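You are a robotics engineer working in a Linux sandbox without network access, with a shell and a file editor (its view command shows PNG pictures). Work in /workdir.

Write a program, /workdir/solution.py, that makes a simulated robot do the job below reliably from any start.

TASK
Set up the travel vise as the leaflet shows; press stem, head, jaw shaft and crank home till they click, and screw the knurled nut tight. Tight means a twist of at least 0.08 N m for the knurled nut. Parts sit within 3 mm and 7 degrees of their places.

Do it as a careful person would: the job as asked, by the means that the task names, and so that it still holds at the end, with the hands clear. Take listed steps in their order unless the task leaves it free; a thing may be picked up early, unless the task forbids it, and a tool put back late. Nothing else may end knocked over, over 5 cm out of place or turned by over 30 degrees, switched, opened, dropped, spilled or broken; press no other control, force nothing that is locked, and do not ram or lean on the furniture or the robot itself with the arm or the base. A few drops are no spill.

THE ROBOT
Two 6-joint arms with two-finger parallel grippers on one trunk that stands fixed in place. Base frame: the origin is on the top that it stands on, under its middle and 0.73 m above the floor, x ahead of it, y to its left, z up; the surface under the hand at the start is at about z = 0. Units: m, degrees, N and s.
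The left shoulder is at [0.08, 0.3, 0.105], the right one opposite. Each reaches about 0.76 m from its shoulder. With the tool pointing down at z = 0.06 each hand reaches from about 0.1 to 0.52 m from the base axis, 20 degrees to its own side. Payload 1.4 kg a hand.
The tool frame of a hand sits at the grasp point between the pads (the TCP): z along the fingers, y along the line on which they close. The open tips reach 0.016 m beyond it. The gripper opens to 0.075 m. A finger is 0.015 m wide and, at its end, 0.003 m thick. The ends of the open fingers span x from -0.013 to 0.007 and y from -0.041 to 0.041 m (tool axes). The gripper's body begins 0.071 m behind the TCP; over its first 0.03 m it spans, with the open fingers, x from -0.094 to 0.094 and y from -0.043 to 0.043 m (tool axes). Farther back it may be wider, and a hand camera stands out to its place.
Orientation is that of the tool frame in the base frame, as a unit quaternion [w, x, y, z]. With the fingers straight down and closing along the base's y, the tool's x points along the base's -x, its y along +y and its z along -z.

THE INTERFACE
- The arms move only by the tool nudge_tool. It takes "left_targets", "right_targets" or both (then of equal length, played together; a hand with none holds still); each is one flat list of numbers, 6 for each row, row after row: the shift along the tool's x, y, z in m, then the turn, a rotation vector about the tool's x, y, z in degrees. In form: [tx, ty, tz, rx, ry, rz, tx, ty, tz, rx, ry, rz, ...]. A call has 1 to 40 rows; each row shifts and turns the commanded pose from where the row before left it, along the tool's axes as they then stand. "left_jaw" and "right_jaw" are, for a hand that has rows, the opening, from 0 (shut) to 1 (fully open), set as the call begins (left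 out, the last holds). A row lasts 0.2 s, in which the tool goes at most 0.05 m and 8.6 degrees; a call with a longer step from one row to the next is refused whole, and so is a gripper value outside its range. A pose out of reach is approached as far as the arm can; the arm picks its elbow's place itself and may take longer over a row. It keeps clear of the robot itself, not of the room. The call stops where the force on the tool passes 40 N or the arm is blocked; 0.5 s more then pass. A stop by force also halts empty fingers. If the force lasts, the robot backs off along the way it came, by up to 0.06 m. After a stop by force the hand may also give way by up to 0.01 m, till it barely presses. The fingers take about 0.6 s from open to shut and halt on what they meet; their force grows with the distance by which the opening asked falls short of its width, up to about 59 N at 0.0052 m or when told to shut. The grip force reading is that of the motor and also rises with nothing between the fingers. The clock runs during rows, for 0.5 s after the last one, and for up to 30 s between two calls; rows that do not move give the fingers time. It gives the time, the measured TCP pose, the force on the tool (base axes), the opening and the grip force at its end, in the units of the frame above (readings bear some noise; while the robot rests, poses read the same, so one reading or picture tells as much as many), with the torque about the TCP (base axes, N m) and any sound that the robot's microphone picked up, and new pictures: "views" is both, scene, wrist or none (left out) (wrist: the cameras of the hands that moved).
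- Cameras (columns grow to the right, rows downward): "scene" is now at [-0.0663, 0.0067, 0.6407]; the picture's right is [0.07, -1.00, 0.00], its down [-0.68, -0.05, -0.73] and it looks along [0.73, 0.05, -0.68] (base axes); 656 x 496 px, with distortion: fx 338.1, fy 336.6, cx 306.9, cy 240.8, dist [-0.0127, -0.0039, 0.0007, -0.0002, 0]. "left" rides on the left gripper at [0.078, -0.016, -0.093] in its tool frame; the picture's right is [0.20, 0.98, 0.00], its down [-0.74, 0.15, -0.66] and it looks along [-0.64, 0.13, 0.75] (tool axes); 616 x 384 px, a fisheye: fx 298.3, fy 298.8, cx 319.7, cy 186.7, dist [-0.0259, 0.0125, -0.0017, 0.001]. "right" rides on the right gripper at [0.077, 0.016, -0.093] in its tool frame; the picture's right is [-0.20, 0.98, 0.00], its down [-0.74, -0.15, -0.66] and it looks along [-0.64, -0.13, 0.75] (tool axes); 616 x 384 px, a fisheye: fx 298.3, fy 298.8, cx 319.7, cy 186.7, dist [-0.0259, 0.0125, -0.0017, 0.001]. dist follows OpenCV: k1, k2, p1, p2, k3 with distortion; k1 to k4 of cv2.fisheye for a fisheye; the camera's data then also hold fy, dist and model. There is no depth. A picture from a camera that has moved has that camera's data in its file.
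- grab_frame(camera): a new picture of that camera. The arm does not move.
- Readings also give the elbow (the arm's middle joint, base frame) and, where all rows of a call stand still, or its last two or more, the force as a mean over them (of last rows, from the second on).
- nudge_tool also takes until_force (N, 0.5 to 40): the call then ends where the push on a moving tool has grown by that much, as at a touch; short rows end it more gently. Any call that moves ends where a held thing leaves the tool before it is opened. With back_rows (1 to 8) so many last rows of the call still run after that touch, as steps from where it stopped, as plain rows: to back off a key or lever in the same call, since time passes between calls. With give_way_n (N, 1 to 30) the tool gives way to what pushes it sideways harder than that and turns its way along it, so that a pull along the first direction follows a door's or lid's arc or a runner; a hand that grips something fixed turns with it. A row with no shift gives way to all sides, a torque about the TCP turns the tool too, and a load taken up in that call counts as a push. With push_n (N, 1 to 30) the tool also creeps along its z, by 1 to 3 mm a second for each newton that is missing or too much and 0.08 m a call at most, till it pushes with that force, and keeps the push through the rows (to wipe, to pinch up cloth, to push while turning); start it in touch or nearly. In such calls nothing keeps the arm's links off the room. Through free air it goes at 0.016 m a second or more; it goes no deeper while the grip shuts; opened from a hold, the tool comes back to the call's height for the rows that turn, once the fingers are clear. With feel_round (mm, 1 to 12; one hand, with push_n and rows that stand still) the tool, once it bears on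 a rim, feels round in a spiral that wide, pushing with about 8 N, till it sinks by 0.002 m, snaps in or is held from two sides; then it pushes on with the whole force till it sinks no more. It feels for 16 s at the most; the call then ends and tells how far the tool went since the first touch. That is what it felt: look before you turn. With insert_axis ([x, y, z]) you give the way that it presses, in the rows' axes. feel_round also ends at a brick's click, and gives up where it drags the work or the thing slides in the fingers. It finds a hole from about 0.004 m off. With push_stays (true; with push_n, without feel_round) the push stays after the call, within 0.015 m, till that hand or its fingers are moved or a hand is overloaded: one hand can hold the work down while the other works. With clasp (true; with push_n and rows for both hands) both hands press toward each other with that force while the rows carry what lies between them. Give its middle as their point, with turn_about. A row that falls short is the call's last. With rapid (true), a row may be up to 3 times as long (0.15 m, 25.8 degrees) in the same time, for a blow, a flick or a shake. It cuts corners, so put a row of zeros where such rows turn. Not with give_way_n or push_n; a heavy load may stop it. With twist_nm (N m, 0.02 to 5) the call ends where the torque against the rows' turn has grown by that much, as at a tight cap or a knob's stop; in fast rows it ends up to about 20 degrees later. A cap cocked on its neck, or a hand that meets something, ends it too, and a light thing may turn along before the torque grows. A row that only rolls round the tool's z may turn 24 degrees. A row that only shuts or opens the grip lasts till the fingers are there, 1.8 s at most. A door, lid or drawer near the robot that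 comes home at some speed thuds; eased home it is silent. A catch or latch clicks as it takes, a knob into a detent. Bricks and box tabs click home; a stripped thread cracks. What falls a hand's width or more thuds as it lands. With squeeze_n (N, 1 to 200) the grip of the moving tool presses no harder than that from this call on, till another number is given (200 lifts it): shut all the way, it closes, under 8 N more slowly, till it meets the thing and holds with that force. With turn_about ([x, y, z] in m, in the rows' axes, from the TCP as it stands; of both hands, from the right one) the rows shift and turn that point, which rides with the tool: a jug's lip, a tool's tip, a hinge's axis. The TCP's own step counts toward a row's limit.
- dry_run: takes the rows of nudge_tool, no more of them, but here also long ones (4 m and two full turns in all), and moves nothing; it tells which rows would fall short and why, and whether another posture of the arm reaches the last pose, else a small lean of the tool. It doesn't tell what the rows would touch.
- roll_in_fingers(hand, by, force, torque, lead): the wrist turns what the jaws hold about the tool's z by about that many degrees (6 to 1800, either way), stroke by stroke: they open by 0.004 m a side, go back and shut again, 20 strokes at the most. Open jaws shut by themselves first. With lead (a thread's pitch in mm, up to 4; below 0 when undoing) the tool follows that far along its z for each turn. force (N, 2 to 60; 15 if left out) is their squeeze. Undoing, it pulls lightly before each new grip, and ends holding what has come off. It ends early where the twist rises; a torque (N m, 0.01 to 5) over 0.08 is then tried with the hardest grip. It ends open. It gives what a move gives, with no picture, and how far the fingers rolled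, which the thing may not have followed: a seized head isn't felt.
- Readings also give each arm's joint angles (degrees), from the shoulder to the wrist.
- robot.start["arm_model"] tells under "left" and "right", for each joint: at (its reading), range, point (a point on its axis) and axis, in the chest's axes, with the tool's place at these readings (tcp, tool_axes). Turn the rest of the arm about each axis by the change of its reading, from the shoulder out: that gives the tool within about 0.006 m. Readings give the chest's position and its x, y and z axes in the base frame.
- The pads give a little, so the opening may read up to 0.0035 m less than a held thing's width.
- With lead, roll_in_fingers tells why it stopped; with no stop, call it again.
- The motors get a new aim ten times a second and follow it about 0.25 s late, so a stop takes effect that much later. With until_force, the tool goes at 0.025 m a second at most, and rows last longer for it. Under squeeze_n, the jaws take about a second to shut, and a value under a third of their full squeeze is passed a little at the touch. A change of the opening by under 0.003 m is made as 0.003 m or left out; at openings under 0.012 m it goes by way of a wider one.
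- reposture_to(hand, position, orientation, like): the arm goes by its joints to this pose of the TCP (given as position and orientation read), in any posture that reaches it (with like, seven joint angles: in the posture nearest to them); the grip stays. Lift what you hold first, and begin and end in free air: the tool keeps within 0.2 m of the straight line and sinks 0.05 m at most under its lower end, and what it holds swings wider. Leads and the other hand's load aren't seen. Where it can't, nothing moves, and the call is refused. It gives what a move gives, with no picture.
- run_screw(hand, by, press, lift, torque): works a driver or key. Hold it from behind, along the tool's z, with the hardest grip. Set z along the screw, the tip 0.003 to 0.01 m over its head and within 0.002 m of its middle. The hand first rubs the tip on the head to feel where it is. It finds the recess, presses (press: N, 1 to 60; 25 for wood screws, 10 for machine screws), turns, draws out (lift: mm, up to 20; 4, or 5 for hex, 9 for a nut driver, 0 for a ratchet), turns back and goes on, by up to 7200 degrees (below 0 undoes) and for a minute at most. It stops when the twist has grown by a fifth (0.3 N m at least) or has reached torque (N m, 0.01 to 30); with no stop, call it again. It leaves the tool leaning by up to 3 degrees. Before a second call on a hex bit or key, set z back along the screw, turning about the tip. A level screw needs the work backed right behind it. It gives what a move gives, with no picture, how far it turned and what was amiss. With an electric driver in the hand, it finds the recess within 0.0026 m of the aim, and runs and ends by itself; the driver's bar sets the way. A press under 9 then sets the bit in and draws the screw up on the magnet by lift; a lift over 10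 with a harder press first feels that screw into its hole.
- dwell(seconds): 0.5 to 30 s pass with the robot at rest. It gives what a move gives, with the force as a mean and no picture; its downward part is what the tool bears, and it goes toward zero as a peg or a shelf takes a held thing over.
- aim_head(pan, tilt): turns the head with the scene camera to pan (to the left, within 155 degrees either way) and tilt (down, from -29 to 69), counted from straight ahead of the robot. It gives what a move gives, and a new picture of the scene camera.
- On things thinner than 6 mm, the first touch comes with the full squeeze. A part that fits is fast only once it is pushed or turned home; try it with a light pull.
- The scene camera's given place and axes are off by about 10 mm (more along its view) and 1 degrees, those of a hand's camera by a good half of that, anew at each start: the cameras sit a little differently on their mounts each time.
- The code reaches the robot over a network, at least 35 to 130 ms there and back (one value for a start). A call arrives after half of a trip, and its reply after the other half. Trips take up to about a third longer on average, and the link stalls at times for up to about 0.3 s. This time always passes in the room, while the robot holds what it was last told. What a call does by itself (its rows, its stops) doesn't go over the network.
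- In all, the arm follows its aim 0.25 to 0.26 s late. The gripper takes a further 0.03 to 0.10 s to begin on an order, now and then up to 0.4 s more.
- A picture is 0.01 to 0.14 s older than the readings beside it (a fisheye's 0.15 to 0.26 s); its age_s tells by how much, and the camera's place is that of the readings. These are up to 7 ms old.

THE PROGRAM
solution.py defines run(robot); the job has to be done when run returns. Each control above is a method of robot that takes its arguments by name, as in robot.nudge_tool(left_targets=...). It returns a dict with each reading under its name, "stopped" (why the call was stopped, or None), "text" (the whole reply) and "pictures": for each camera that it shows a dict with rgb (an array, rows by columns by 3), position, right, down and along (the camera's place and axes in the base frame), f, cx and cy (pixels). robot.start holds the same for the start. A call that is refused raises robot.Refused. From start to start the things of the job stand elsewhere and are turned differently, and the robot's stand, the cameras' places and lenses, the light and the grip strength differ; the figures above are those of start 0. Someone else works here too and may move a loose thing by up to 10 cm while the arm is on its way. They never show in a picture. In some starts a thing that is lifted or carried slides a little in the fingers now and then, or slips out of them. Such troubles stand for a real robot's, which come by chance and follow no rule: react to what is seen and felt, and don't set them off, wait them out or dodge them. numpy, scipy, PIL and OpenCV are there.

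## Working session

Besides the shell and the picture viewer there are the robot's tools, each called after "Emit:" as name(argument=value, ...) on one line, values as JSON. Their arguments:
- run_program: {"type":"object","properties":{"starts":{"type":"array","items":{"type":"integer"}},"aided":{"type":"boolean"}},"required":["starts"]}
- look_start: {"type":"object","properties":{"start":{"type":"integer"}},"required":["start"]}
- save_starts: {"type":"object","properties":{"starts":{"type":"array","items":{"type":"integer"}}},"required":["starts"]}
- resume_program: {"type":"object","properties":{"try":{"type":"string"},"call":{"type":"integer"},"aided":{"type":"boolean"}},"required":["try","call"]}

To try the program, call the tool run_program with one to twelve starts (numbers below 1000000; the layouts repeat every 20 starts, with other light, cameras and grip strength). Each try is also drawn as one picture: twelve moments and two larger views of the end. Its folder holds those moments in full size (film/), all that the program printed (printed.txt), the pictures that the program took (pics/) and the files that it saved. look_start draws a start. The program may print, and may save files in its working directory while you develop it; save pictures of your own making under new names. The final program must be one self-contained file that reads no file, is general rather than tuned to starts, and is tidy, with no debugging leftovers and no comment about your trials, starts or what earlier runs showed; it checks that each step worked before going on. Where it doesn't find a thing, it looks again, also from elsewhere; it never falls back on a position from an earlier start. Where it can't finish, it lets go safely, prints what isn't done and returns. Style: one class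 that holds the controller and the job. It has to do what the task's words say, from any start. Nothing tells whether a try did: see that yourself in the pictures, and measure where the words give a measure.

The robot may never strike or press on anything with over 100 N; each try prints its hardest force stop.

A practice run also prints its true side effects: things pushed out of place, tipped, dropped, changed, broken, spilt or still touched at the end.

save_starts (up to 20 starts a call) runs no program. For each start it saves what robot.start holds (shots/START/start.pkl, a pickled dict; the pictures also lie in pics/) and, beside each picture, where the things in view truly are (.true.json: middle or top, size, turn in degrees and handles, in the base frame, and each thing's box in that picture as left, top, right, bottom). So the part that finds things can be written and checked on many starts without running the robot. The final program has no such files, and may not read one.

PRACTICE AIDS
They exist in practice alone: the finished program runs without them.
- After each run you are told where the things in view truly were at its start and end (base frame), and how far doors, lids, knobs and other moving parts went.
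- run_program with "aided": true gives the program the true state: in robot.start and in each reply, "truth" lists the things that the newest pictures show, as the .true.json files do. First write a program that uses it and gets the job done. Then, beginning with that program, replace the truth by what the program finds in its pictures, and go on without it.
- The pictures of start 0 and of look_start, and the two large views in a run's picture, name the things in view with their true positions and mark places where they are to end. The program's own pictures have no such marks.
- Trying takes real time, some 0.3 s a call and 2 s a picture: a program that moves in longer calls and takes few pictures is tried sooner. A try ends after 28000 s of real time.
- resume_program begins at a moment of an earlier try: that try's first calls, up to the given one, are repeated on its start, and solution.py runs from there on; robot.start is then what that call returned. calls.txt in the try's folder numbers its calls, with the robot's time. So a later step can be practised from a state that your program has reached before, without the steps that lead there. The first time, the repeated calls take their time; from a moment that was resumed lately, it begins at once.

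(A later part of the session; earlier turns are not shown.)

Emit:
run_program(starts=[212,213,214,215,216,217,218,219,224,228,229,231], aided=false)

```text
start 212: the program ran to its end; ended at 1368 s after 997 calls; force stops 0; side effects: none; picture: runs/065_start212/film.png
truly, at the start (base frame, m): vise pedestal middle [0.419, -0.216, 0.016], turned 138.0 degrees; brass sleeve middle [0.44, 0.035, 0.018], turned -139.0 degrees; bobbin rest middle [0.245, -0.36, 0.023], turned -105.0 degrees; sight screen middle [0.443, -0.441, 0.033], turned 156.0 degrees; square stem middle [0.485, -0.03, 0.06], turned -90.0 degrees; vise head middle [0.226, -0.173, 0.011], turned 175.0 degrees; jaw shaft middle [0.305, -0.23, 0.024], turned 90.0 degrees; rotary crank middle [0.252, -0.031, 0.008], turned 78.0 degrees; knurled nut middle [0.586, 0.026, 0.007], turned -75.0 degrees; gear base middle [0.41, 0.34, 0.018], turned -90.0 degrees; pin cap middle [0.303, 0.29, 0.006], turned -90.0 degrees; planet gear middle [0.405, 0.19, 0.006], turned -44.0 degrees; pin cap middle [0.299, 0.345, 0.006], turned -90.0 degrees; planet gear middle [0.485, 0.205, 0.006], turned -90.0 degrees; crank arm middle [0.314, 0.197, 0.009], turned -102.0 degrees; sun gear middle [0.39, 0.115, 0.021], turned -80.0 degrees
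truly, at the end (base frame, m): vise pedestal middle [0.191, -0.094, 0.016], turned -76.0 degrees; brass sleeve middle [0.183, -0.06, 0.05], turned -166.0 degrees; bobbin rest middle [0.199, -0.122, 0.089], turned -76.0 degrees; sight screen middle [0.215, -0.11, 0.113], turned -76.0 degrees; vise head middle [0.182, -0.06, 0.129], turned -78.0 degrees; jaw shaft middle [0.189, -0.091, 0.134], turned 178.0 degrees; rotary crank middle [0.176, -0.028, 0.12], turned 45.0 degrees; knurled nut middle [0.182, -0.06, 0.151], turned 170.0 degrees; pin cap middle [0.299, 0.345, 0.006], turned -90.0 degrees; pin cap middle [0.303, 0.29, 0.006], turned -90.0 degrees; planet carrier middle [0.328, 0.508, 0.004], turned -65.0 degrees; gear base middle [0.41, 0.34, 0.018], turned -90.0 degrees; crank arm middle [0.314, 0.197, 0.009], turned -102.0 degrees; ring gear middle [0.45, 0.53, 0.006], turned -76.0 degrees; planet gear middle [0.405, 0.19, 0.006], turned -44.0 degrees; crank knob middle [0.318, 0.112, 0.01], turned -90.0 degrees
the pedestal is in place
the stem is in place
the sleeve is in place
the rest is in place
the screen is in place
the head is in place
the shaft is in place
the crank is in place
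the nut is in place
the vise is set up

start 213: the program ran to its end; ended at 1439 s after 1151 calls; force stops 1, the hardest at 40 N; side effects: none; picture: runs/065_start213/film.png
truly, at the start (base frame, m): vise pedestal middle [0.128, -0.008, 0.016], turned 77.0 degrees; brass sleeve middle [0.303, -0.043, 0.018], turned -54.0 degrees; bobbin rest middle [0.378, -0.267, 0.023], turned -89.0 degrees; sight screen middle [0.403, -0.03, 0.033], turned -140.0 degrees; square stem middle [0.435, 0.22, 0.06], turned -90.0 degrees; vise head middle [0.331, 0.101, 0.011], turned -163.0 degrees; jaw shaft middle [0.255, 0.02, 0.024], turned 90.0 degrees; rotary crank middle [0.223, 0.193, 0.008], turned 39.0 degrees; knurled nut middle [0.16, 0.099, 0.007], turned -81.0 degrees; sun gear middle [0.34, 0.365, 0.021], turned -80.0 degrees; planet gear middle [0.425, 0.375, 0.006], turned -67.0 degrees; crank knob middle [0.268, 0.362, 0.01], turned -90.0 degrees; planet gear middle [0.355, 0.44, 0.006], turned -44.0 degrees; planet gear middle [0.435, 0.455, 0.006], turned -90.0 degrees; crank arm middle [0.264, 0.447, 0.009], turned -102.0 degrees; pin cap middle [0.253, 0.54, 0.006], turned -90.0 degrees
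truly, at the end (base frame, m): vise pedestal middle [0.194, -0.094, 0.016], turned -73.0 degrees; brass sleeve middle [0.184, -0.06, 0.05], turned 17.0 degrees; bobbin rest middle [0.203, -0.121, 0.089], turned -74.0 degrees; sight screen middle [0.219, -0.109, 0.113], turned -74.0 degrees; square stem middle [0.184, -0.06, 0.066], turned -164.0 degrees; vise head middle [0.184, -0.06, 0.129], turned -76.0 degrees; jaw shaft middle [0.192, -0.091, 0.134], turned 14.0 degrees; rotary crank middle [0.176, -0.028, 0.12], turned 12.0 degrees; knurled nut middle [0.184, -0.06, 0.151], turned -152.0 degrees; crank knob middle [0.268, 0.362, 0.01], turned -90.0 degrees; crank arm middle [0.264, 0.447, 0.009], turned -102.0 degrees; sun gear middle [0.34, 0.365, 0.021], turned -80.0 degrees; planet gear middle [0.355, 0.44, 0.006], turned -44.0 degrees; pin cap middle [0.253, 0.54, 0.006], turned -90.0 degrees; planet gear middle [0.425, 0.375, 0.006], turned -67.0 degrees; planet gear middle [0.435, 0.455, 0.006], turned -90.0 degrees
the pedestal is in place
trouble: stopped in row 3 (left hand): the force on the tool passed its limit at 40 N (the readings are from after the stop); the commanded pose is now the measured one
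the stem is in place
the sleeve is in place
the rest is in place
the screen is in place
the head is in place
trouble: stopped in row 9 (right hand): the held thing left the tool; the commanded pose is now the measured one
the shaft is in place
the crank is in place
the nut is in place
the vise is set up

start 214: the program ran to its end; ended at 1368 s after 1036 calls; force stops 0; side effects: none; picture: runs/065_start214/film.png
truly, at the start (base frame, m): vise pedestal middle [0.448, -0.023, 0.016], turned -113.0 degrees; brass sleeve middle [0.405, 0.152, 0.018], turned 141.0 degrees; bobbin rest middle [0.222, -0.148, 0.023], turned -110.0 degrees; sight screen middle [0.448, -0.229, 0.033], turned -109.0 degrees; square stem middle [0.485, 0.17, 0.06], turned -90.0 degrees; vise head middle [0.293, 0.209, 0.011], turned 25.0 degrees; jaw shaft middle [0.305, -0.03, 0.024], turned 90.0 degrees; rotary crank middle [0.374, 0.207, 0.008], turned -165.0 degrees; knurled nut middle [0.172, -0.031, 0.007], turned -33.0 degrees; sun gear middle [0.39, 0.315, 0.021], turned -80.0 degrees; crank knob middle [0.318, 0.312, 0.01], turned -90.0 degrees; planet gear middle [0.475, 0.325, 0.006], turned -67.0 degrees; planet gear middle [0.405, 0.39, 0.006], turned -44.0 degrees; crank arm middle [0.314, 0.397, 0.009], turned -102.0 degrees; planet gear middle [0.485, 0.405, 0.006], turned -90.0 degrees; pin cap middle [0.303, 0.49, 0.006], turned -90.0 degrees
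truly, at the end (base frame, m): vise pedestal middle [0.19, -0.095, 0.016], turned -76.0 degrees; brass sleeve middle [0.181, -0.061, 0.05], turned 104.0 degrees; bobbin rest middle [0.198, -0.123, 0.089], turned -75.0 degrees; sight screen middle [0.214, -0.111, 0.113], turned -75.0 degrees; vise head middle [0.181, -0.061, 0.129], turned -76.0 degrees; jaw shaft middle [0.189, -0.093, 0.134], turned 16.0 degrees; rotary crank middle [0.173, -0.029, 0.12], turned 122.0 degrees; knurled nut middle [0.181, -0.062, 0.151], turned -80.0 degrees; crank arm middle [0.314, 0.397, 0.009], turned -102.0 degrees; crank knob middle [0.318, 0.312, 0.01], turned -90.0 degrees; pin cap middle [0.303, 0.49, 0.006], turned -90.0 degrees; sun gear middle [0.39, 0.315, 0.021], turned -80.0 degrees; planet gear middle [0.405, 0.39, 0.006], turned -44.0 degrees; pin cap middle [0.299, 0.545, 0.006], turned -90.0 degrees; gear base middle [0.41, 0.54, 0.018], turned -90.0 degrees; planet gear middle [0.475, 0.325, 0.006], turned -67.0 degrees
the pedestal is in place
the stem is in place
the sleeve is in place
the rest is in place
the screen is in place
the head is in place
the shaft is in place
the crank is in place
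the nut is in place
the vise is set up

start 215: the program ran to its end; ended at 612 s after 455 calls; force stops 1, the hardest at 44 N; side effects: none; picture: runs/065_start215/film.png
truly, at the start (base frame, m): vise pedestal middle [0.446, -0.103, 0.016], turned -96.0 degrees; brass sleeve middle [0.427, 0.056, 0.018], turned 149.0 degrees; bobbin rest middle [0.454, -0.46, 0.023], turned -14.0 degrees; sight screen middle [0.319, -0.324, 0.033], turned 177.0 degrees; square stem middle [0.485, 0.07, 0.06], turned -90.0 degrees; vise head middle [0.537, 0.161, 0.011], turned 172.0 degrees; jaw shaft middle [0.305, -0.13, 0.024], turned 90.0 degrees; rotary crank middle [0.312, 0.003, 0.008], turned 137.0 degrees; knurled nut middle [0.293, -0.235, 0.007], turned 69.0 degrees; planet gear middle [0.405, 0.29, 0.006], turned -44.0 degrees; sun gear middle [0.39, 0.215, 0.021], turned -80.0 degrees; crank arm middle [0.314, 0.297, 0.009], turned -102.0 degrees; planet gear middle [0.485, 0.305, 0.006], turned -90.0 degrees; planet gear middle [0.475, 0.225, 0.006], turned -67.0 degrees; crank knob middle [0.318, 0.212, 0.01], turned -90.0 degrees; pin cap middle [0.303, 0.39, 0.006], turned -90.0 degrees
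truly, at the end (base frame, m): vise pedestal middle [0.367, -0.305, 0.016], turned -26.0 degrees; brass sleeve middle [0.427, 0.056, 0.018], turned 149.0 degrees; bobbin rest middle [0.454, -0.46, 0.023], turned -14.0 degrees; sight screen middle [0.482, -0.273, 0.03], turned -94.0 degrees; square stem middle [0.182, 0.005, 0.005], turned 11.0 degrees; vise head middle [0.537, 0.161, 0.011], turned 172.0 degrees; jaw shaft middle [0.304, -0.126, 0.024], turned 95.0 degrees; rotary crank middle [0.312, 0.003, 0.008], turned 137.0 degrees; knurled nut middle [0.282, 0.092, 0.007], turned -178.0 degrees; pin cap middle [0.303, 0.39, 0.006], turned -90.0 degrees; pin cap middle [0.299, 0.445, 0.006], turned -90.0 degrees; crank arm middle [0.314, 0.297, 0.009], turned -102.0 degrees; gear base middle [0.41, 0.44, 0.018], turned -90.0 degrees; planet gear middle [0.405, 0.29, 0.006], turned -44.0 degrees; crank knob middle [0.318, 0.212, 0.01], turned -90.0 degrees; sun gear middle [0.39, 0.215, 0.021], turned -80.0 degrees
trouble: stopped in row 2 (right hand): the force on the tool passed its limit at 44 N (the readings are from after the stop); the commanded pose is now the measured one
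the pedestal is in place
trouble: the stem does not sit in the fingers as it should
trouble: the stem did not click
trouble: the stem did not click
trouble: the stem could not be taken
trouble: the stem could not be taken
trouble: the stem could not be taken
trouble: the stem could not be taken
trouble: the stem could not be taken
trouble: the stem could not be taken
trouble: the stem could not be taken
not done: stem, sleeve, rest, screen, head, shaft, crank, nut

start 216: the program ran to its end; ended at 1317 s after 1055 calls; force stops 0; side effects: none; picture: runs/065_start216/film.png
truly, at the start (base frame, m): vise pedestal middle [0.377, 0.035, 0.016], turned 9.0 degrees; brass sleeve middle [0.39, 0.148, 0.018], turned -37.0 degrees; bobbin rest middle [0.239, -0.158, 0.023], turned -28.0 degrees; sight screen middle [0.455, -0.286, 0.033], turned -3.0 degrees; square stem middle [0.435, 0.22, 0.06], turned -90.0 degrees; vise head middle [0.307, 0.179, 0.011], turned -124.0 degrees; jaw shaft middle [0.255, 0.02, 0.024], turned 90.0 degrees; rotary crank middle [0.181, 0.038, 0.008], turned 157.0 degrees; knurled nut middle [0.417, -0.156, 0.007], turned -146.0 degrees; sun gear middle [0.34, 0.365, 0.021], turned -80.0 degrees; planet gear middle [0.425, 0.375, 0.006], turned -67.0 degrees; crank knob middle [0.268, 0.362, 0.01], turned -90.0 degrees; planet gear middle [0.355, 0.44, 0.006], turned -44.0 degrees; planet gear middle [0.435, 0.455, 0.006], turned -90.0 degrees; crank arm middle [0.264, 0.447, 0.009], turned -102.0 degrees; pin cap middle [0.253, 0.54, 0.006], turned -90.0 degrees
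truly, at the end (base frame, m): vise pedestal middle [0.189, -0.086, 0.016], turned -72.0 degrees; brass sleeve middle [0.178, -0.053, 0.05], turned -73.0 degrees; bobbin rest middle [0.198, -0.114, 0.089], turned -72.0 degrees; sight screen middle [0.214, -0.1, 0.113], turned -72.0 degrees; vise head middle [0.178, -0.053, 0.129], turned -74.0 degrees; jaw shaft middle [0.187, -0.084, 0.134], turned 173.0 degrees; rotary crank middle [0.169, -0.021, 0.12], turned 37.0 degrees; knurled nut middle [0.178, -0.053, 0.151], turned 178.0 degrees; crank knob middle [0.268, 0.362, 0.01], turned -90.0 degrees; crank arm middle [0.264, 0.447, 0.009], turned -102.0 degrees; sun gear middle [0.34, 0.365, 0.021], turned -80.0 degrees; planet gear middle [0.355, 0.44, 0.006], turned -44.0 degrees; pin cap middle [0.253, 0.54, 0.006], turned -90.0 degrees; planet gear middle [0.425, 0.375, 0.006], turned -67.0 degrees; pin cap middle [0.249, 0.595, 0.006], turned -90.0 degrees; planet gear middle [0.435, 0.455, 0.006], turned -90.0 degrees
the pedestal is in place
the stem is in place
the sleeve is in place
the rest is in place
the screen is in place
the head is in place
the shaft is in place
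the crank is in place
the nut is in place
the vise is set up

start 217: the program ran to its end; ended at 1475 s after 1092 calls; force stops 0; side effects: none; picture: runs/065_start217/film.png
truly, at the start (base frame, m): vise pedestal middle [0.421, -0.026, 0.016], turned -101.0 degrees; brass sleeve middle [0.469, -0.151, 0.018], turned 152.0 degrees; bobbin rest middle [0.243, -0.192, 0.023], turned -8.0 degrees; sight screen middle [0.423, -0.267, 0.033], turned 52.0 degrees; square stem middle [0.485, 0.17, 0.06], turned -90.0 degrees; vise head middle [0.518, -0.068, 0.011], turned -84.0 degrees; jaw shaft middle [0.305, -0.03, 0.024], turned 90.0 degrees; rotary crank middle [0.227, 0.027, 0.008], turned 155.0 degrees; knurled nut middle [0.182, -0.027, 0.007], turned -71.0 degrees; sun gear middle [0.39, 0.315, 0.021], turned -80.0 degrees; crank knob middle [0.318, 0.312, 0.01], turned -90.0 degrees; planet gear middle [0.475, 0.325, 0.006], turned -67.0 degrees; planet gear middle [0.405, 0.39, 0.006], turned -44.0 degrees; crank arm middle [0.314, 0.397, 0.009], turned -102.0 degrees; planet gear middle [0.485, 0.405, 0.006], turned -90.0 degrees; pin cap middle [0.303, 0.49, 0.006], turned -90.0 degrees
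truly, at the end (base frame, m): vise pedestal middle [0.191, -0.095, 0.016], turned -75.0 degrees; brass sleeve middle [0.182, -0.061, 0.05], turned -75.0 degrees; bobbin rest middle [0.198, -0.123, 0.089], turned -75.0 degrees; sight screen middle [0.215, -0.111, 0.113], turned -75.0 degrees; square stem middle [0.182, -0.061, 0.066], turned -165.0 degrees; vise head middle [0.182, -0.061, 0.129], turned -77.0 degrees; jaw shaft middle [0.189, -0.092, 0.134], turned 14.0 degrees; rotary crank middle [0.174, -0.029, 0.12], turned 97.0 degrees; knurled nut middle [0.182, -0.061, 0.151], turned 59.0 degrees; crank arm middle [0.314, 0.397, 0.009], turned -102.0 degrees; crank knob middle [0.318, 0.312, 0.01], turned -90.0 degrees; pin cap middle [0.303, 0.49, 0.006], turned -90.0 degrees; sun gear middle [0.39, 0.315, 0.021], turned -80.0 degrees; planet gear middle [0.405, 0.39, 0.006], turned -44.0 degrees; pin cap middle [0.299, 0.545, 0.006], turned -90.0 degrees; gear base middle [0.41, 0.54, 0.018], turned -90.0 degrees
the pedestal is in place
the stem is in place
the sleeve is in place
the rest is in place
the screen is in place
the head is in place
the shaft is in place
the crank is in place
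the nut is in place
the vise is set up

start 218: the program ran to its end; ended at 1291 s after 987 calls; force stops 0; side effects: none; picture: runs/065_start218/film.png
truly, at the start (base frame, m): vise pedestal middle [0.438, -0.356, 0.016], turned -107.0 degrees; brass sleeve middle [0.361, -0.09, 0.018], turned -112.0 degrees; bobbin rest middle [0.195, -0.435, 0.023], turned -97.0 degrees; sight screen middle [0.415, -0.551, 0.033], turned -178.0 degrees; square stem middle [0.485, -0.13, 0.06], turned -90.0 degrees; vise head middle [0.395, -0.148, 0.011], turned 163.0 degrees; jaw shaft middle [0.305, -0.33, 0.024], turned 90.0 degrees; rotary crank middle [0.317, -0.215, 0.008], turned -39.0 degrees; knurled nut middle [0.47, -0.206, 0.007], turned -112.0 degrees; gear base middle [0.41, 0.24, 0.018], turned -90.0 degrees; pin cap middle [0.299, 0.245, 0.006], turned -90.0 degrees; planet carrier middle [0.328, 0.408, 0.004], turned -65.0 degrees; pin cap middle [0.303, 0.19, 0.006], turned -90.0 degrees; ring gear middle [0.45, 0.43, 0.006], turned -76.0 degrees; planet gear middle [0.405, 0.09, 0.006], turned -44.0 degrees; planet gear middle [0.485, 0.105, 0.006], turned -90.0 degrees
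truly, at the end (base frame, m): vise pedestal middle [0.188, -0.096, 0.016], turned -74.0 degrees; brass sleeve middle [0.179, -0.063, 0.05], turned -164.0 degrees; bobbin rest middle [0.196, -0.124, 0.089], turned -74.0 degrees; sight screen middle [0.213, -0.112, 0.113], turned -74.0 degrees; vise head middle [0.178, -0.063, 0.129], turned -75.0 degrees; jaw shaft middle [0.186, -0.094, 0.134], turned -155.0 degrees; rotary crank middle [0.17, -0.031, 0.12], turned 10.0 degrees; knurled nut middle [0.178, -0.063, 0.151], turned -9.0 degrees; planet carrier middle [0.328, 0.408, 0.004], turned -65.0 degrees; pin cap middle [0.299, 0.245, 0.006], turned -90.0 degrees; ring gear middle [0.45, 0.43, 0.006], turned -76.0 degrees; pin cap middle [0.303, 0.19, 0.006], turned -90.0 degrees; gear base middle [0.41, 0.24, 0.018], turned -90.0 degrees; crank arm middle [0.314, 0.097, 0.009], turned -102.0 degrees; travel vise leaflet middle [0.63, -0.367, 0.133], turned -90.0 degrees; planet gear middle [0.405, 0.09, 0.006], turned -44.0 degrees
the pedestal is in place
the stem is in place
the sleeve is in place
the rest is in place
the screen is in place
the head is in place
the shaft is in place
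the crank is in place
the nut is in place
the vise is set up

start 219: the program ran to its end; ended at 1612 s after 1192 calls; force stops 0; side effects: none; picture: runs/065_start219/film.png
truly, at the start (base frame, m): vise pedestal middle [0.333, 0.21, 0.016], turned -17.0 degrees; brass sleeve middle [0.474, 0.162, 0.018], turned 68.0 degrees; bobbin rest middle [0.235, -0.132, 0.023], turned 14.0 degrees; sight screen middle [0.428, -0.136, 0.033], turned 3.0 degrees; square stem middle [0.485, 0.22, 0.06], turned -90.0 degrees; vise head middle [0.568, 0.297, 0.011], turned -27.0 degrees; jaw shaft middle [0.305, 0.02, 0.024], turned 90.0 degrees; rotary crank middle [0.484, 0.319, 0.008], turned 168.0 degrees; knurled nut middle [0.353, -0.003, 0.007], turned 36.0 degrees; sun gear middle [0.39, 0.365, 0.021], turned -80.0 degrees; crank knob middle [0.318, 0.362, 0.01], turned -90.0 degrees; planet gear middle [0.475, 0.375, 0.006], turned -67.0 degrees; planet gear middle [0.405, 0.44, 0.006], turned -44.0 degrees; crank arm middle [0.314, 0.447, 0.009], turned -102.0 degrees; planet gear middle [0.485, 0.455, 0.006], turned -90.0 degrees; pin cap middle [0.303, 0.54, 0.006], turned -90.0 degrees
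truly, at the end (base frame, m): vise pedestal middle [0.229, -0.086, 0.016], turned -68.0 degrees; brass sleeve middle [0.217, -0.053, 0.05], turned 21.0 degrees; bobbin rest middle [0.24, -0.113, 0.089], turned -69.0 degrees; sight screen middle [0.255, -0.099, 0.113], turned -69.0 degrees; vise head middle [0.216, -0.053, 0.129], turned -71.0 degrees; jaw shaft middle [0.227, -0.083, 0.134], turned 19.0 degrees; rotary crank middle [0.206, -0.022, 0.12], turned 14.0 degrees; knurled nut middle [0.216, -0.053, 0.151], turned -9.0 degrees; crank knob middle [0.318, 0.362, 0.01], turned -90.0 degrees; crank arm middle [0.314, 0.447, 0.009], turned -102.0 degrees; sun gear middle [0.39, 0.365, 0.021], turned -80.0 degrees; pin cap middle [0.303, 0.54, 0.006], turned -90.0 degrees; planet gear middle [0.405, 0.44, 0.006], turned -44.0 degrees; pin cap middle [0.299, 0.595, 0.006], turned -90.0 degrees; planet gear middle [0.475, 0.375, 0.006], turned -67.0 degrees; planet gear middle [0.485, 0.455, 0.006], turned -90.0 degrees
the pedestal is in place
the stem is in place
the sleeve is in place
the rest is in place
the screen is in place
trouble: stopped in row 6 (left hand): the held thing left the tool; the commanded pose is now the measured one
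trouble: stopped in row 9 (right hand): the held thing left the tool; the commanded pose is now the measured one
the head is in place
the shaft is in place
the crank is in place
the nut is in place
the vise is set up

start 224: the program ran to its end; ended at 1380 s after 1107 calls; force stops 0; side effects: none; picture: runs/065_start224/film.png
truly, at the start (base frame, m): vise pedestal middle [0.193, 0.167, 0.016], turned 31.0 degrees; brass sleeve middle [0.453, 0.081, 0.018], turned 71.0 degrees; bobbin rest middle [0.186, -0.026, 0.023], turned 47.0 degrees; sight screen middle [0.436, -0.209, 0.033], turned -83.0 degrees; square stem middle [0.485, 0.22, 0.06], turned -90.0 degrees; vise head middle [0.463, 0.003, 0.011], turned -110.0 degrees; jaw shaft middle [0.305, 0.02, 0.024], turned 90.0 degrees; rotary crank middle [0.261, 0.328, 0.008], turned -99.0 degrees; knurled nut middle [0.365, -0.056, 0.007], turned 91.0 degrees; sun gear middle [0.39, 0.365, 0.021], turned -80.0 degrees; crank knob middle [0.318, 0.362, 0.01], turned -90.0 degrees; planet gear middle [0.475, 0.375, 0.006], turned -67.0 degrees; planet gear middle [0.405, 0.44, 0.006], turned -44.0 degrees; crank arm middle [0.314, 0.447, 0.009], turned -102.0 degrees; planet gear middle [0.485, 0.455, 0.006], turned -90.0 degrees; pin cap middle [0.303, 0.54, 0.006], turned -90.0 degrees
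truly, at the end (base frame, m): vise pedestal middle [0.182, -0.094, 0.016], turned -79.0 degrees; brass sleeve middle [0.176, -0.06, 0.05], turned 10.0 degrees; bobbin rest middle [0.188, -0.122, 0.089], turned -79.0 degrees; sight screen middle [0.205, -0.111, 0.113], turned -79.0 degrees; square stem middle [0.175, -0.06, 0.066], turned -169.0 degrees; vise head middle [0.175, -0.06, 0.129], turned -81.0 degrees; jaw shaft middle [0.181, -0.091, 0.134], turned 23.0 degrees; rotary crank middle [0.17, -0.027, 0.12], turned 15.0 degrees; knurled nut middle [0.175, -0.06, 0.151], turned 35.0 degrees; crank knob middle [0.318, 0.362, 0.01], turned -90.0 degrees; crank arm middle [0.314, 0.447, 0.009], turned -102.0 degrees; sun gear middle [0.39, 0.365, 0.021], turned -80.0 degrees; pin cap middle [0.303, 0.54, 0.006], turned -90.0 degrees; planet gear middle [0.405, 0.44, 0.006], turned -44.0 degrees; planet gear middle [0.475, 0.375, 0.006], turned -67.0 degrees; planet gear middle [0.485, 0.455, 0.006], turned -90.0 degrees
the pedestal is in place
the stem is in place
the sleeve is in place
the rest is in place
the screen is in place
the head is in place
the shaft is in place
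the crank is in place
the nut is in place
the vise is set up

start 228: the program ran to its end; ended at 1592 s after 1166 calls; force stops 0; side effects: none; picture: runs/065_start228/film.png
truly, at the start (base frame, m): vise pedestal middle [0.43, -0.117, 0.016], turned 46.0 degrees; brass sleeve middle [0.404, -0.243, 0.018], turned -12.0 degrees; bobbin rest middle [0.278, -0.329, 0.023], turned -78.0 degrees; sight screen middle [0.495, -0.361, 0.033], turned -24.0 degrees; square stem middle [0.485, 0.12, 0.06], turned -90.0 degrees; vise head middle [0.303, 0.141, 0.011], turned -11.0 degrees; jaw shaft middle [0.305, -0.08, 0.024], turned 90.0 degrees; rotary crank middle [0.552, 0.2, 0.008], turned -114.0 degrees; knurled nut middle [0.214, -0.015, 0.007], turned -163.0 degrees; sun gear middle [0.39, 0.265, 0.021], turned -80.0 degrees; planet gear middle [0.405, 0.34, 0.006], turned -44.0 degrees; crank knob middle [0.318, 0.262, 0.01], turned -90.0 degrees; planet gear middle [0.475, 0.275, 0.006], turned -67.0 degrees; crank arm middle [0.314, 0.347, 0.009], turned -102.0 degrees; planet gear middle [0.485, 0.355, 0.006], turned -90.0 degrees; pin cap middle [0.303, 0.44, 0.006], turned -90.0 degrees
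truly, at the end (base frame, m): vise pedestal middle [0.197, -0.097, 0.016], turned -78.0 degrees; brass sleeve middle [0.19, -0.063, 0.05], turned 12.0 degrees; bobbin rest middle [0.204, -0.125, 0.089], turned -78.0 degrees; sight screen middle [0.221, -0.114, 0.113], turned -78.0 degrees; square stem middle [0.19, -0.063, 0.066], turned -168.0 degrees; vise head middle [0.19, -0.063, 0.129], turned -79.0 degrees; jaw shaft middle [0.195, -0.094, 0.134], turned 10.0 degrees; rotary crank middle [0.184, -0.031, 0.12], turned 6.0 degrees; knurled nut middle [0.189, -0.063, 0.151], turned 146.0 degrees; crank arm middle [0.314, 0.347, 0.009], turned -102.0 degrees; pin cap middle [0.303, 0.44, 0.006], turned -90.0 degrees; pin cap middle [0.299, 0.495, 0.006], turned -90.0 degrees; crank knob middle [0.318, 0.262, 0.01], turned -90.0 degrees; planet gear middle [0.405, 0.34, 0.006], turned -44.0 degrees; sun gear middle [0.39, 0.265, 0.021], turned -80.0 degrees; gear base middle [0.41, 0.49, 0.018], turned -90.0 degrees
the pedestal is in place
the stem is in place
the sleeve is in place
the rest is in place
the screen is in place
trouble: stopped in row 4 (right hand): the held thing left the tool; the commanded pose is now the measured one
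trouble: stopped in row 8 (right hand): the held thing left the tool; the commanded pose is now the measured one
the head is in place
the shaft is in place
the crank is in place
the nut is in place
the vise is set up

start 229: the program ran to its end; ended at 1408 s after 1084 calls; force stops 0; side effects: none; picture: runs/065_start229/film.png
truly, at the start (base frame, m): vise pedestal middle [0.301, 0.178, 0.016], turned 144.0 degrees; brass sleeve middle [0.411, 0.047, 0.018], turned -69.0 degrees; bobbin rest middle [0.202, -0.222, 0.023], turned 30.0 degrees; sight screen middle [0.512, -0.342, 0.033], turned 72.0 degrees; square stem middle [0.485, 0.17, 0.06], turned -90.0 degrees; vise head middle [0.506, 0.241, 0.011], turned -67.0 degrees; jaw shaft middle [0.305, -0.03, 0.024], turned 90.0 degrees; rotary crank middle [0.472, 0.101, 0.008], turned -120.0 degrees; knurled nut middle [0.391, -0.116, 0.007], turned 144.0 degrees; sun gear middle [0.39, 0.315, 0.021], turned -80.0 degrees; crank knob middle [0.318, 0.312, 0.01], turned -90.0 degrees; planet gear middle [0.475, 0.325, 0.006], turned -67.0 degrees; planet gear middle [0.405, 0.39, 0.006], turned -44.0 degrees; crank arm middle [0.314, 0.397, 0.009], turned -102.0 degrees; planet gear middle [0.485, 0.405, 0.006], turned -90.0 degrees; pin cap middle [0.303, 0.49, 0.006], turned -90.0 degrees
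truly, at the end (base frame, m): vise pedestal middle [0.204, -0.091, 0.016], turned -77.0 degrees; brass sleeve middle [0.196, -0.057, 0.05], turned -77.0 degrees; bobbin rest middle [0.211, -0.119, 0.089], turned -77.0 degrees; sight screen middle [0.227, -0.107, 0.113], turned -77.0 degrees; vise head middle [0.196, -0.057, 0.129], turned -79.0 degrees; jaw shaft middle [0.202, -0.088, 0.134], turned 11.0 degrees; rotary crank middle [0.189, -0.024, 0.12], turned 11.0 degrees; knurled nut middle [0.195, -0.057, 0.151], turned 98.0 degrees; crank arm middle [0.314, 0.397, 0.009], turned -102.0 degrees; crank knob middle [0.318, 0.312, 0.01], turned -90.0 degrees; pin cap middle [0.303, 0.49, 0.006], turned -90.0 degrees; sun gear middle [0.39, 0.315, 0.021], turned -80.0 degrees; planet gear middle [0.405, 0.39, 0.006], turned -44.0 degrees; pin cap middle [0.299, 0.545, 0.006], turned -90.0 degrees; gear base middle [0.41, 0.54, 0.018], turned -90.0 degrees; planet gear middle [0.475, 0.325, 0.006], turned -67.0 degrees
the pedestal is in place
the stem is in place
trouble: stopped in row 8 (left hand): the held thing left the tool; the commanded pose is now the measured one
the sleeve is in place
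the rest is in place
the screen is in place
the head is in place
the shaft is in place
the crank is in place
the nut is in place
the vise is set up

start 231: the program ran to its end; ended at 1328 s after 1022 calls; force stops 0; side effects: none; picture: runs/065_start231/film.png
truly, at the start (base frame, m): vise pedestal middle [0.404, -0.166, 0.016], turned 89.0 degrees; brass sleeve middle [0.479, -0.255, 0.018], turned 107.0 degrees; bobbin rest middle [0.207, -0.088, 0.023], turned 22.0 degrees; sight screen middle [0.381, -0.377, 0.033], turned -33.0 degrees; square stem middle [0.485, 0.07, 0.06], turned -90.0 degrees; vise head middle [0.465, -0.017, 0.011], turned -89.0 degrees; jaw shaft middle [0.305, -0.13, 0.024], turned 90.0 degrees; rotary crank middle [0.409, 0.1, 0.008], turned 29.0 degrees; knurled nut middle [0.349, -0.029, 0.007], turned 157.0 degrees; planet gear middle [0.405, 0.29, 0.006], turned -44.0 degrees; sun gear middle [0.39, 0.215, 0.021], turned -80.0 degrees; crank arm middle [0.314, 0.297, 0.009], turned -102.0 degrees; planet gear middle [0.485, 0.305, 0.006], turned -90.0 degrees; planet gear middle [0.475, 0.225, 0.006], turned -67.0 degrees; crank knob middle [0.318, 0.212, 0.01], turned -90.0 degrees; pin cap middle [0.303, 0.39, 0.006], turned -90.0 degrees
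truly, at the end (base frame, m): vise pedestal middle [0.195, -0.096, 0.016], turned -75.0 degrees; brass sleeve middle [0.186, -0.063, 0.05], turned 106.0 degrees; bobbin rest middle [0.202, -0.125, 0.089], turned -75.0 degrees; sight screen middle [0.219, -0.112, 0.113], turned -76.0 degrees; vise head middle [0.186, -0.063, 0.129], turned -77.0 degrees; jaw shaft middle [0.193, -0.094, 0.134], turned 14.0 degrees; rotary crank middle [0.179, -0.031, 0.12], turned 47.0 degrees; knurled nut middle [0.186, -0.063, 0.151], turned 107.0 degrees; pin cap middle [0.303, 0.39, 0.006], turned -90.0 degrees; pin cap middle [0.299, 0.445, 0.006], turned -90.0 degrees; crank arm middle [0.314, 0.297, 0.009], turned -102.0 degrees; gear base middle [0.41, 0.44, 0.018], turned -90.0 degrees; planet gear middle [0.405, 0.29, 0.006], turned -44.0 degrees; crank knob middle [0.318, 0.212, 0.01], turned -90.0 degrees; sun gear middle [0.39, 0.215, 0.021], turned -80.0 degrees; planet gear middle [0.485, 0.305, 0.006], turned -90.0 degrees
the pedestal is in place
the stem is in place
the sleeve is in place
the rest is in place
the screen is in place
the head is in place
the shaft is in place
the crank is in place
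the nut is in place
the vise is set up
```

```bash
cd /workdir && diff -q solution.py dev/solution_064.py; ls runs/065_start215/film; ls runs/065_start215/pics | wc -l; ls runs/065_start215/pics | grep png | tr '\n' ' ' | cut -c1-3000; cat dev/full.sh; cat dev/mkm.py | head -60
```

```text
00_0s.png
01_37s.png
02_67s.png
03_92s.png
04_122s.png
05_153s.png
06_211s.png
07_264s.png
08_332s.png
09_412s.png
10_537s.png
11_612s.png
150
000_left.png 000_right.png 000_scene.png 002_scene.png 005_right.png 011_right.png 015_right.png 021_right.png 024_right.png 040_right.png 046_right.png 049_right.png 064_right.png 067_right.png 074_left.png 078_left.png 089_left.png 096_left.png 114_left.png 116_right.png 123_right.png 126_right.png 137_right.png 145_right.png 158_right.png 160_left.png 164_left.png 166_left.png 177_left.png 187_left.png 188_right.png 191_left.png 192_right.png 195_left.png 196_right.png 204_left.png 205_right.png 225_left.png 235_left.png 236_left.png 237_left.png 282_right.png 288_right.png 293_right.png 298_right.png 302_right.png 312_right.png 322_right.png 323_left.png 331_right.png 332_left.png 349_right.png 362_right.png 364_right.png 370_right.png 373_right.png 381_right.png 390_right.png 391_left.png 394_right.png 395_left.png 398_right.png 399_left.png 410_right.png 441_right.png 447_left.png 450_left.png 460_left.png 484_left.png 487_right.png 489_scene.png 491_left.png 493_left.png 495_left.png 497_left.png 
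#!/bin/bash
cat > /workdir/solution.py <<'F'
import sys; sys.path.insert(0,'/workdir/dev')
from hooks import *
def run(robot):
    try: begin(robot).build()
    except Exception:
        import traceback; log(traceback.format_exc())
F
"""mkm.py NSTEPS RUN:TAG ... : dev driver that resumes several tries (picked by the start number) for N steps"""
import sys,glob,pickle
sys.path.insert(0,'/workdir/dev')
from hooks import *
n,*items=sys.argv[1:]; table={}
for it in items:
    run,tag=it.split(':'); f=glob.glob(f'/workdir/runs/{run}/state_{tag}.pkl')[0]; table[run.split('start')[1]]=f; print('runs/'+run,pickle.load(open(f,'rb'))[0])
open('/workdir/solution.py','w').write(f'''import sys,os; sys.path.insert(0,'/workdir/dev')
from hooks import *
def run(robot):
    j=begin(robot,{table}[re.search(r'start(\\d+)',os.getcwd())[1]]); j.drops={{}}
    for name in [n for n in ('pedestal',*FITS) if n not in j.done][:{n}]:
        if not (j.attempt(j.mount,name,tries=5) if name in FITS else j.attempt(j.set_pedestal,tries=5)): break
        j.done.append(name)
''')
```

View /workdir/runs/065_start215/film.png

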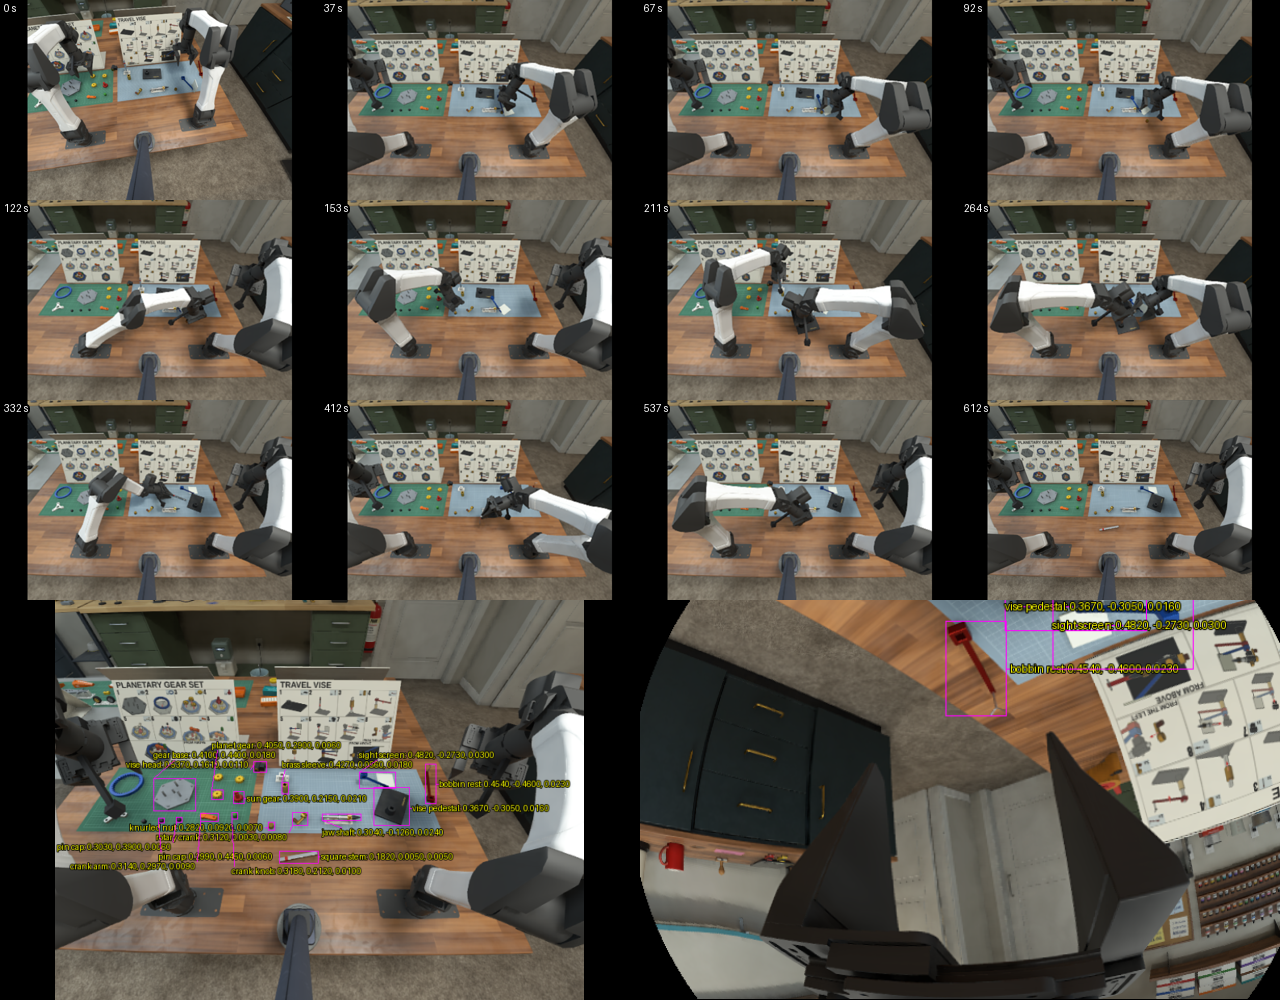

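```bash
cd /workdir && cat > dev/sheet.py <<'EOF'
import sys, cv2, numpy as np, glob, os
run, *names = sys.argv[1:]
tiles = []
for n in names:
    f = glob.glob(f'/workdir/runs/{run}/pics/{n}*.png')[0]
    im = cv2.imread(f)
    if 'scene' not in f: im = im[::-1, ::-1]
    im = cv2.resize(im, (500, 312))
    im = np.ascontiguousarray(im)
    cv2.putText(im, os.path.basename(f)[:-4], (5, 20), 0, 0.7, (0, 255, 255), 2)
    tiles.append(im)
while len(tiles) % 3: tiles.append(tiles[0] * 0)
cv2.imwrite('/workdir/v/a.jpg', np.vstack([np.hstack(tiles[i:i + 3]) for i in range(0, len(tiles), 3)]))
EOF
python dev/sheet.py 065_start215 002 005 011 015 021 024 040 046 049 064 067 074; sed -n 1,135p runs/065_start215/calls.txt | awk '{printf "%s:%s:%s ", $1,$2,substr($4,1,4)}'
```

```text
1:3.6:nudg 2:4.8:aim_ 3:24.4:nudg 4:24.5:grab 5:31.1:nudg 6:31.9:nudg 7:33.0:nudg 8:34.0:nudg 9:34.1:grab 10:35.1:nudg 11:36.8:nudg 12:36.9:grab 13:44.2:nudg 14:45.0:nudg 15:45.8:nudg 16:46.6:nudg 17:46.8:grab 18:47.9:nudg 19:48.7:nudg 20:48.8:grab 21:50.3:nudg 22:51.1:nudg 23:52.0:nudg 24:52.8:nudg 25:53.6:nudg 26:54.4:nudg 27:55.4:nudg 28:61.0:nudg 29:62.7:nudg 30:64.5:nudg 31:66.8:nudg 32:67.0:grab 33:73.7:nudg 34:74.5:nudg 35:75.5:nudg 36:76.3:nudg 37:76.5:grab 38:77.5:nudg 39:78.4:nudg 40:78.5:grab 41:80.0:nudg 42:80.8:nudg 43:81.6:nudg 44:82.5:nudg 45:83.3:nudg 46:84.1:nudg 47:84.9:nudg 48:86.2:nudg 49:87.6:nudg 50:89.4:nudg 51:92.1:nudg 52:92.2:grab 53:98.0:nudg 54:98.1:grab 55:106.5:nudg 56:115.9:nudg 57:116.7:nudg 58:117.5:nudg 59:117.7:grab 60:118.8:nudg 61:119.7:nudg 62:120.6:nudg 63:120.7:grab 64:122.1:nudg 65:122.9:nudg 66:123.8:nudg 67:124.6:nudg 68:125.4:nudg 69:126.2:nudg 70:127.3:nudg 71:129.1:nudg 72:129.2:grab 73:135.6:nudg 74:136.7:nudg 75:137.6:nudg 76:138.4:nudg 77:139.2:nudg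 78:139.4:grab 79:140.2:nudg 80:141.1:nudg 81:141.9:nudg 82:142.7:nudg 83:143.6:nudg 84:144.4:nudg 85:145.2:nudg 86:146.0:nudg 87:146.8:nudg 88:147.7:nudg 89:148.5:nudg 90:149.3:nudg 91:150.3:nudg 92:151.4:nudg 93:153.2:nudg 94:153.3:grab 95:156.9:nudg 96:157.0:grab 97:164.7:nudg 98:166.7:nudg 99:167.5:nudg 100:168.3:nudg 101:169.2:nudg 102:169.3:grab 103:170.5:nudg 104:171.3:nudg 105:171.4:grab 106:173.0:nudg 107:173.8:nudg 108:174.7:nudg 109:175.5:nudg 110:176.3:nudg 111:177.1:nudg 112:178.1:nudg 113:179.1:nudg 114:181.7:nudg 115:181.8:grab 116:187.9:nudg 117:189.0:nudg 118:189.8:nudg 119:190.6:nudg 120:191.4:nudg 121:192.3:nudg 122:192.4:grab 123:193.3:nudg 124:194.2:nudg 125:195.0:nudg 126:195.8:nudg 127:196.7:nudg 128:197.5:nudg 129:198.3:nudg 130:199.1:nudg 131:200.2:nudg 132:201.2:nudg 133:203.0:nudg 134:203.1:grab 135:206.9:nudg 
```

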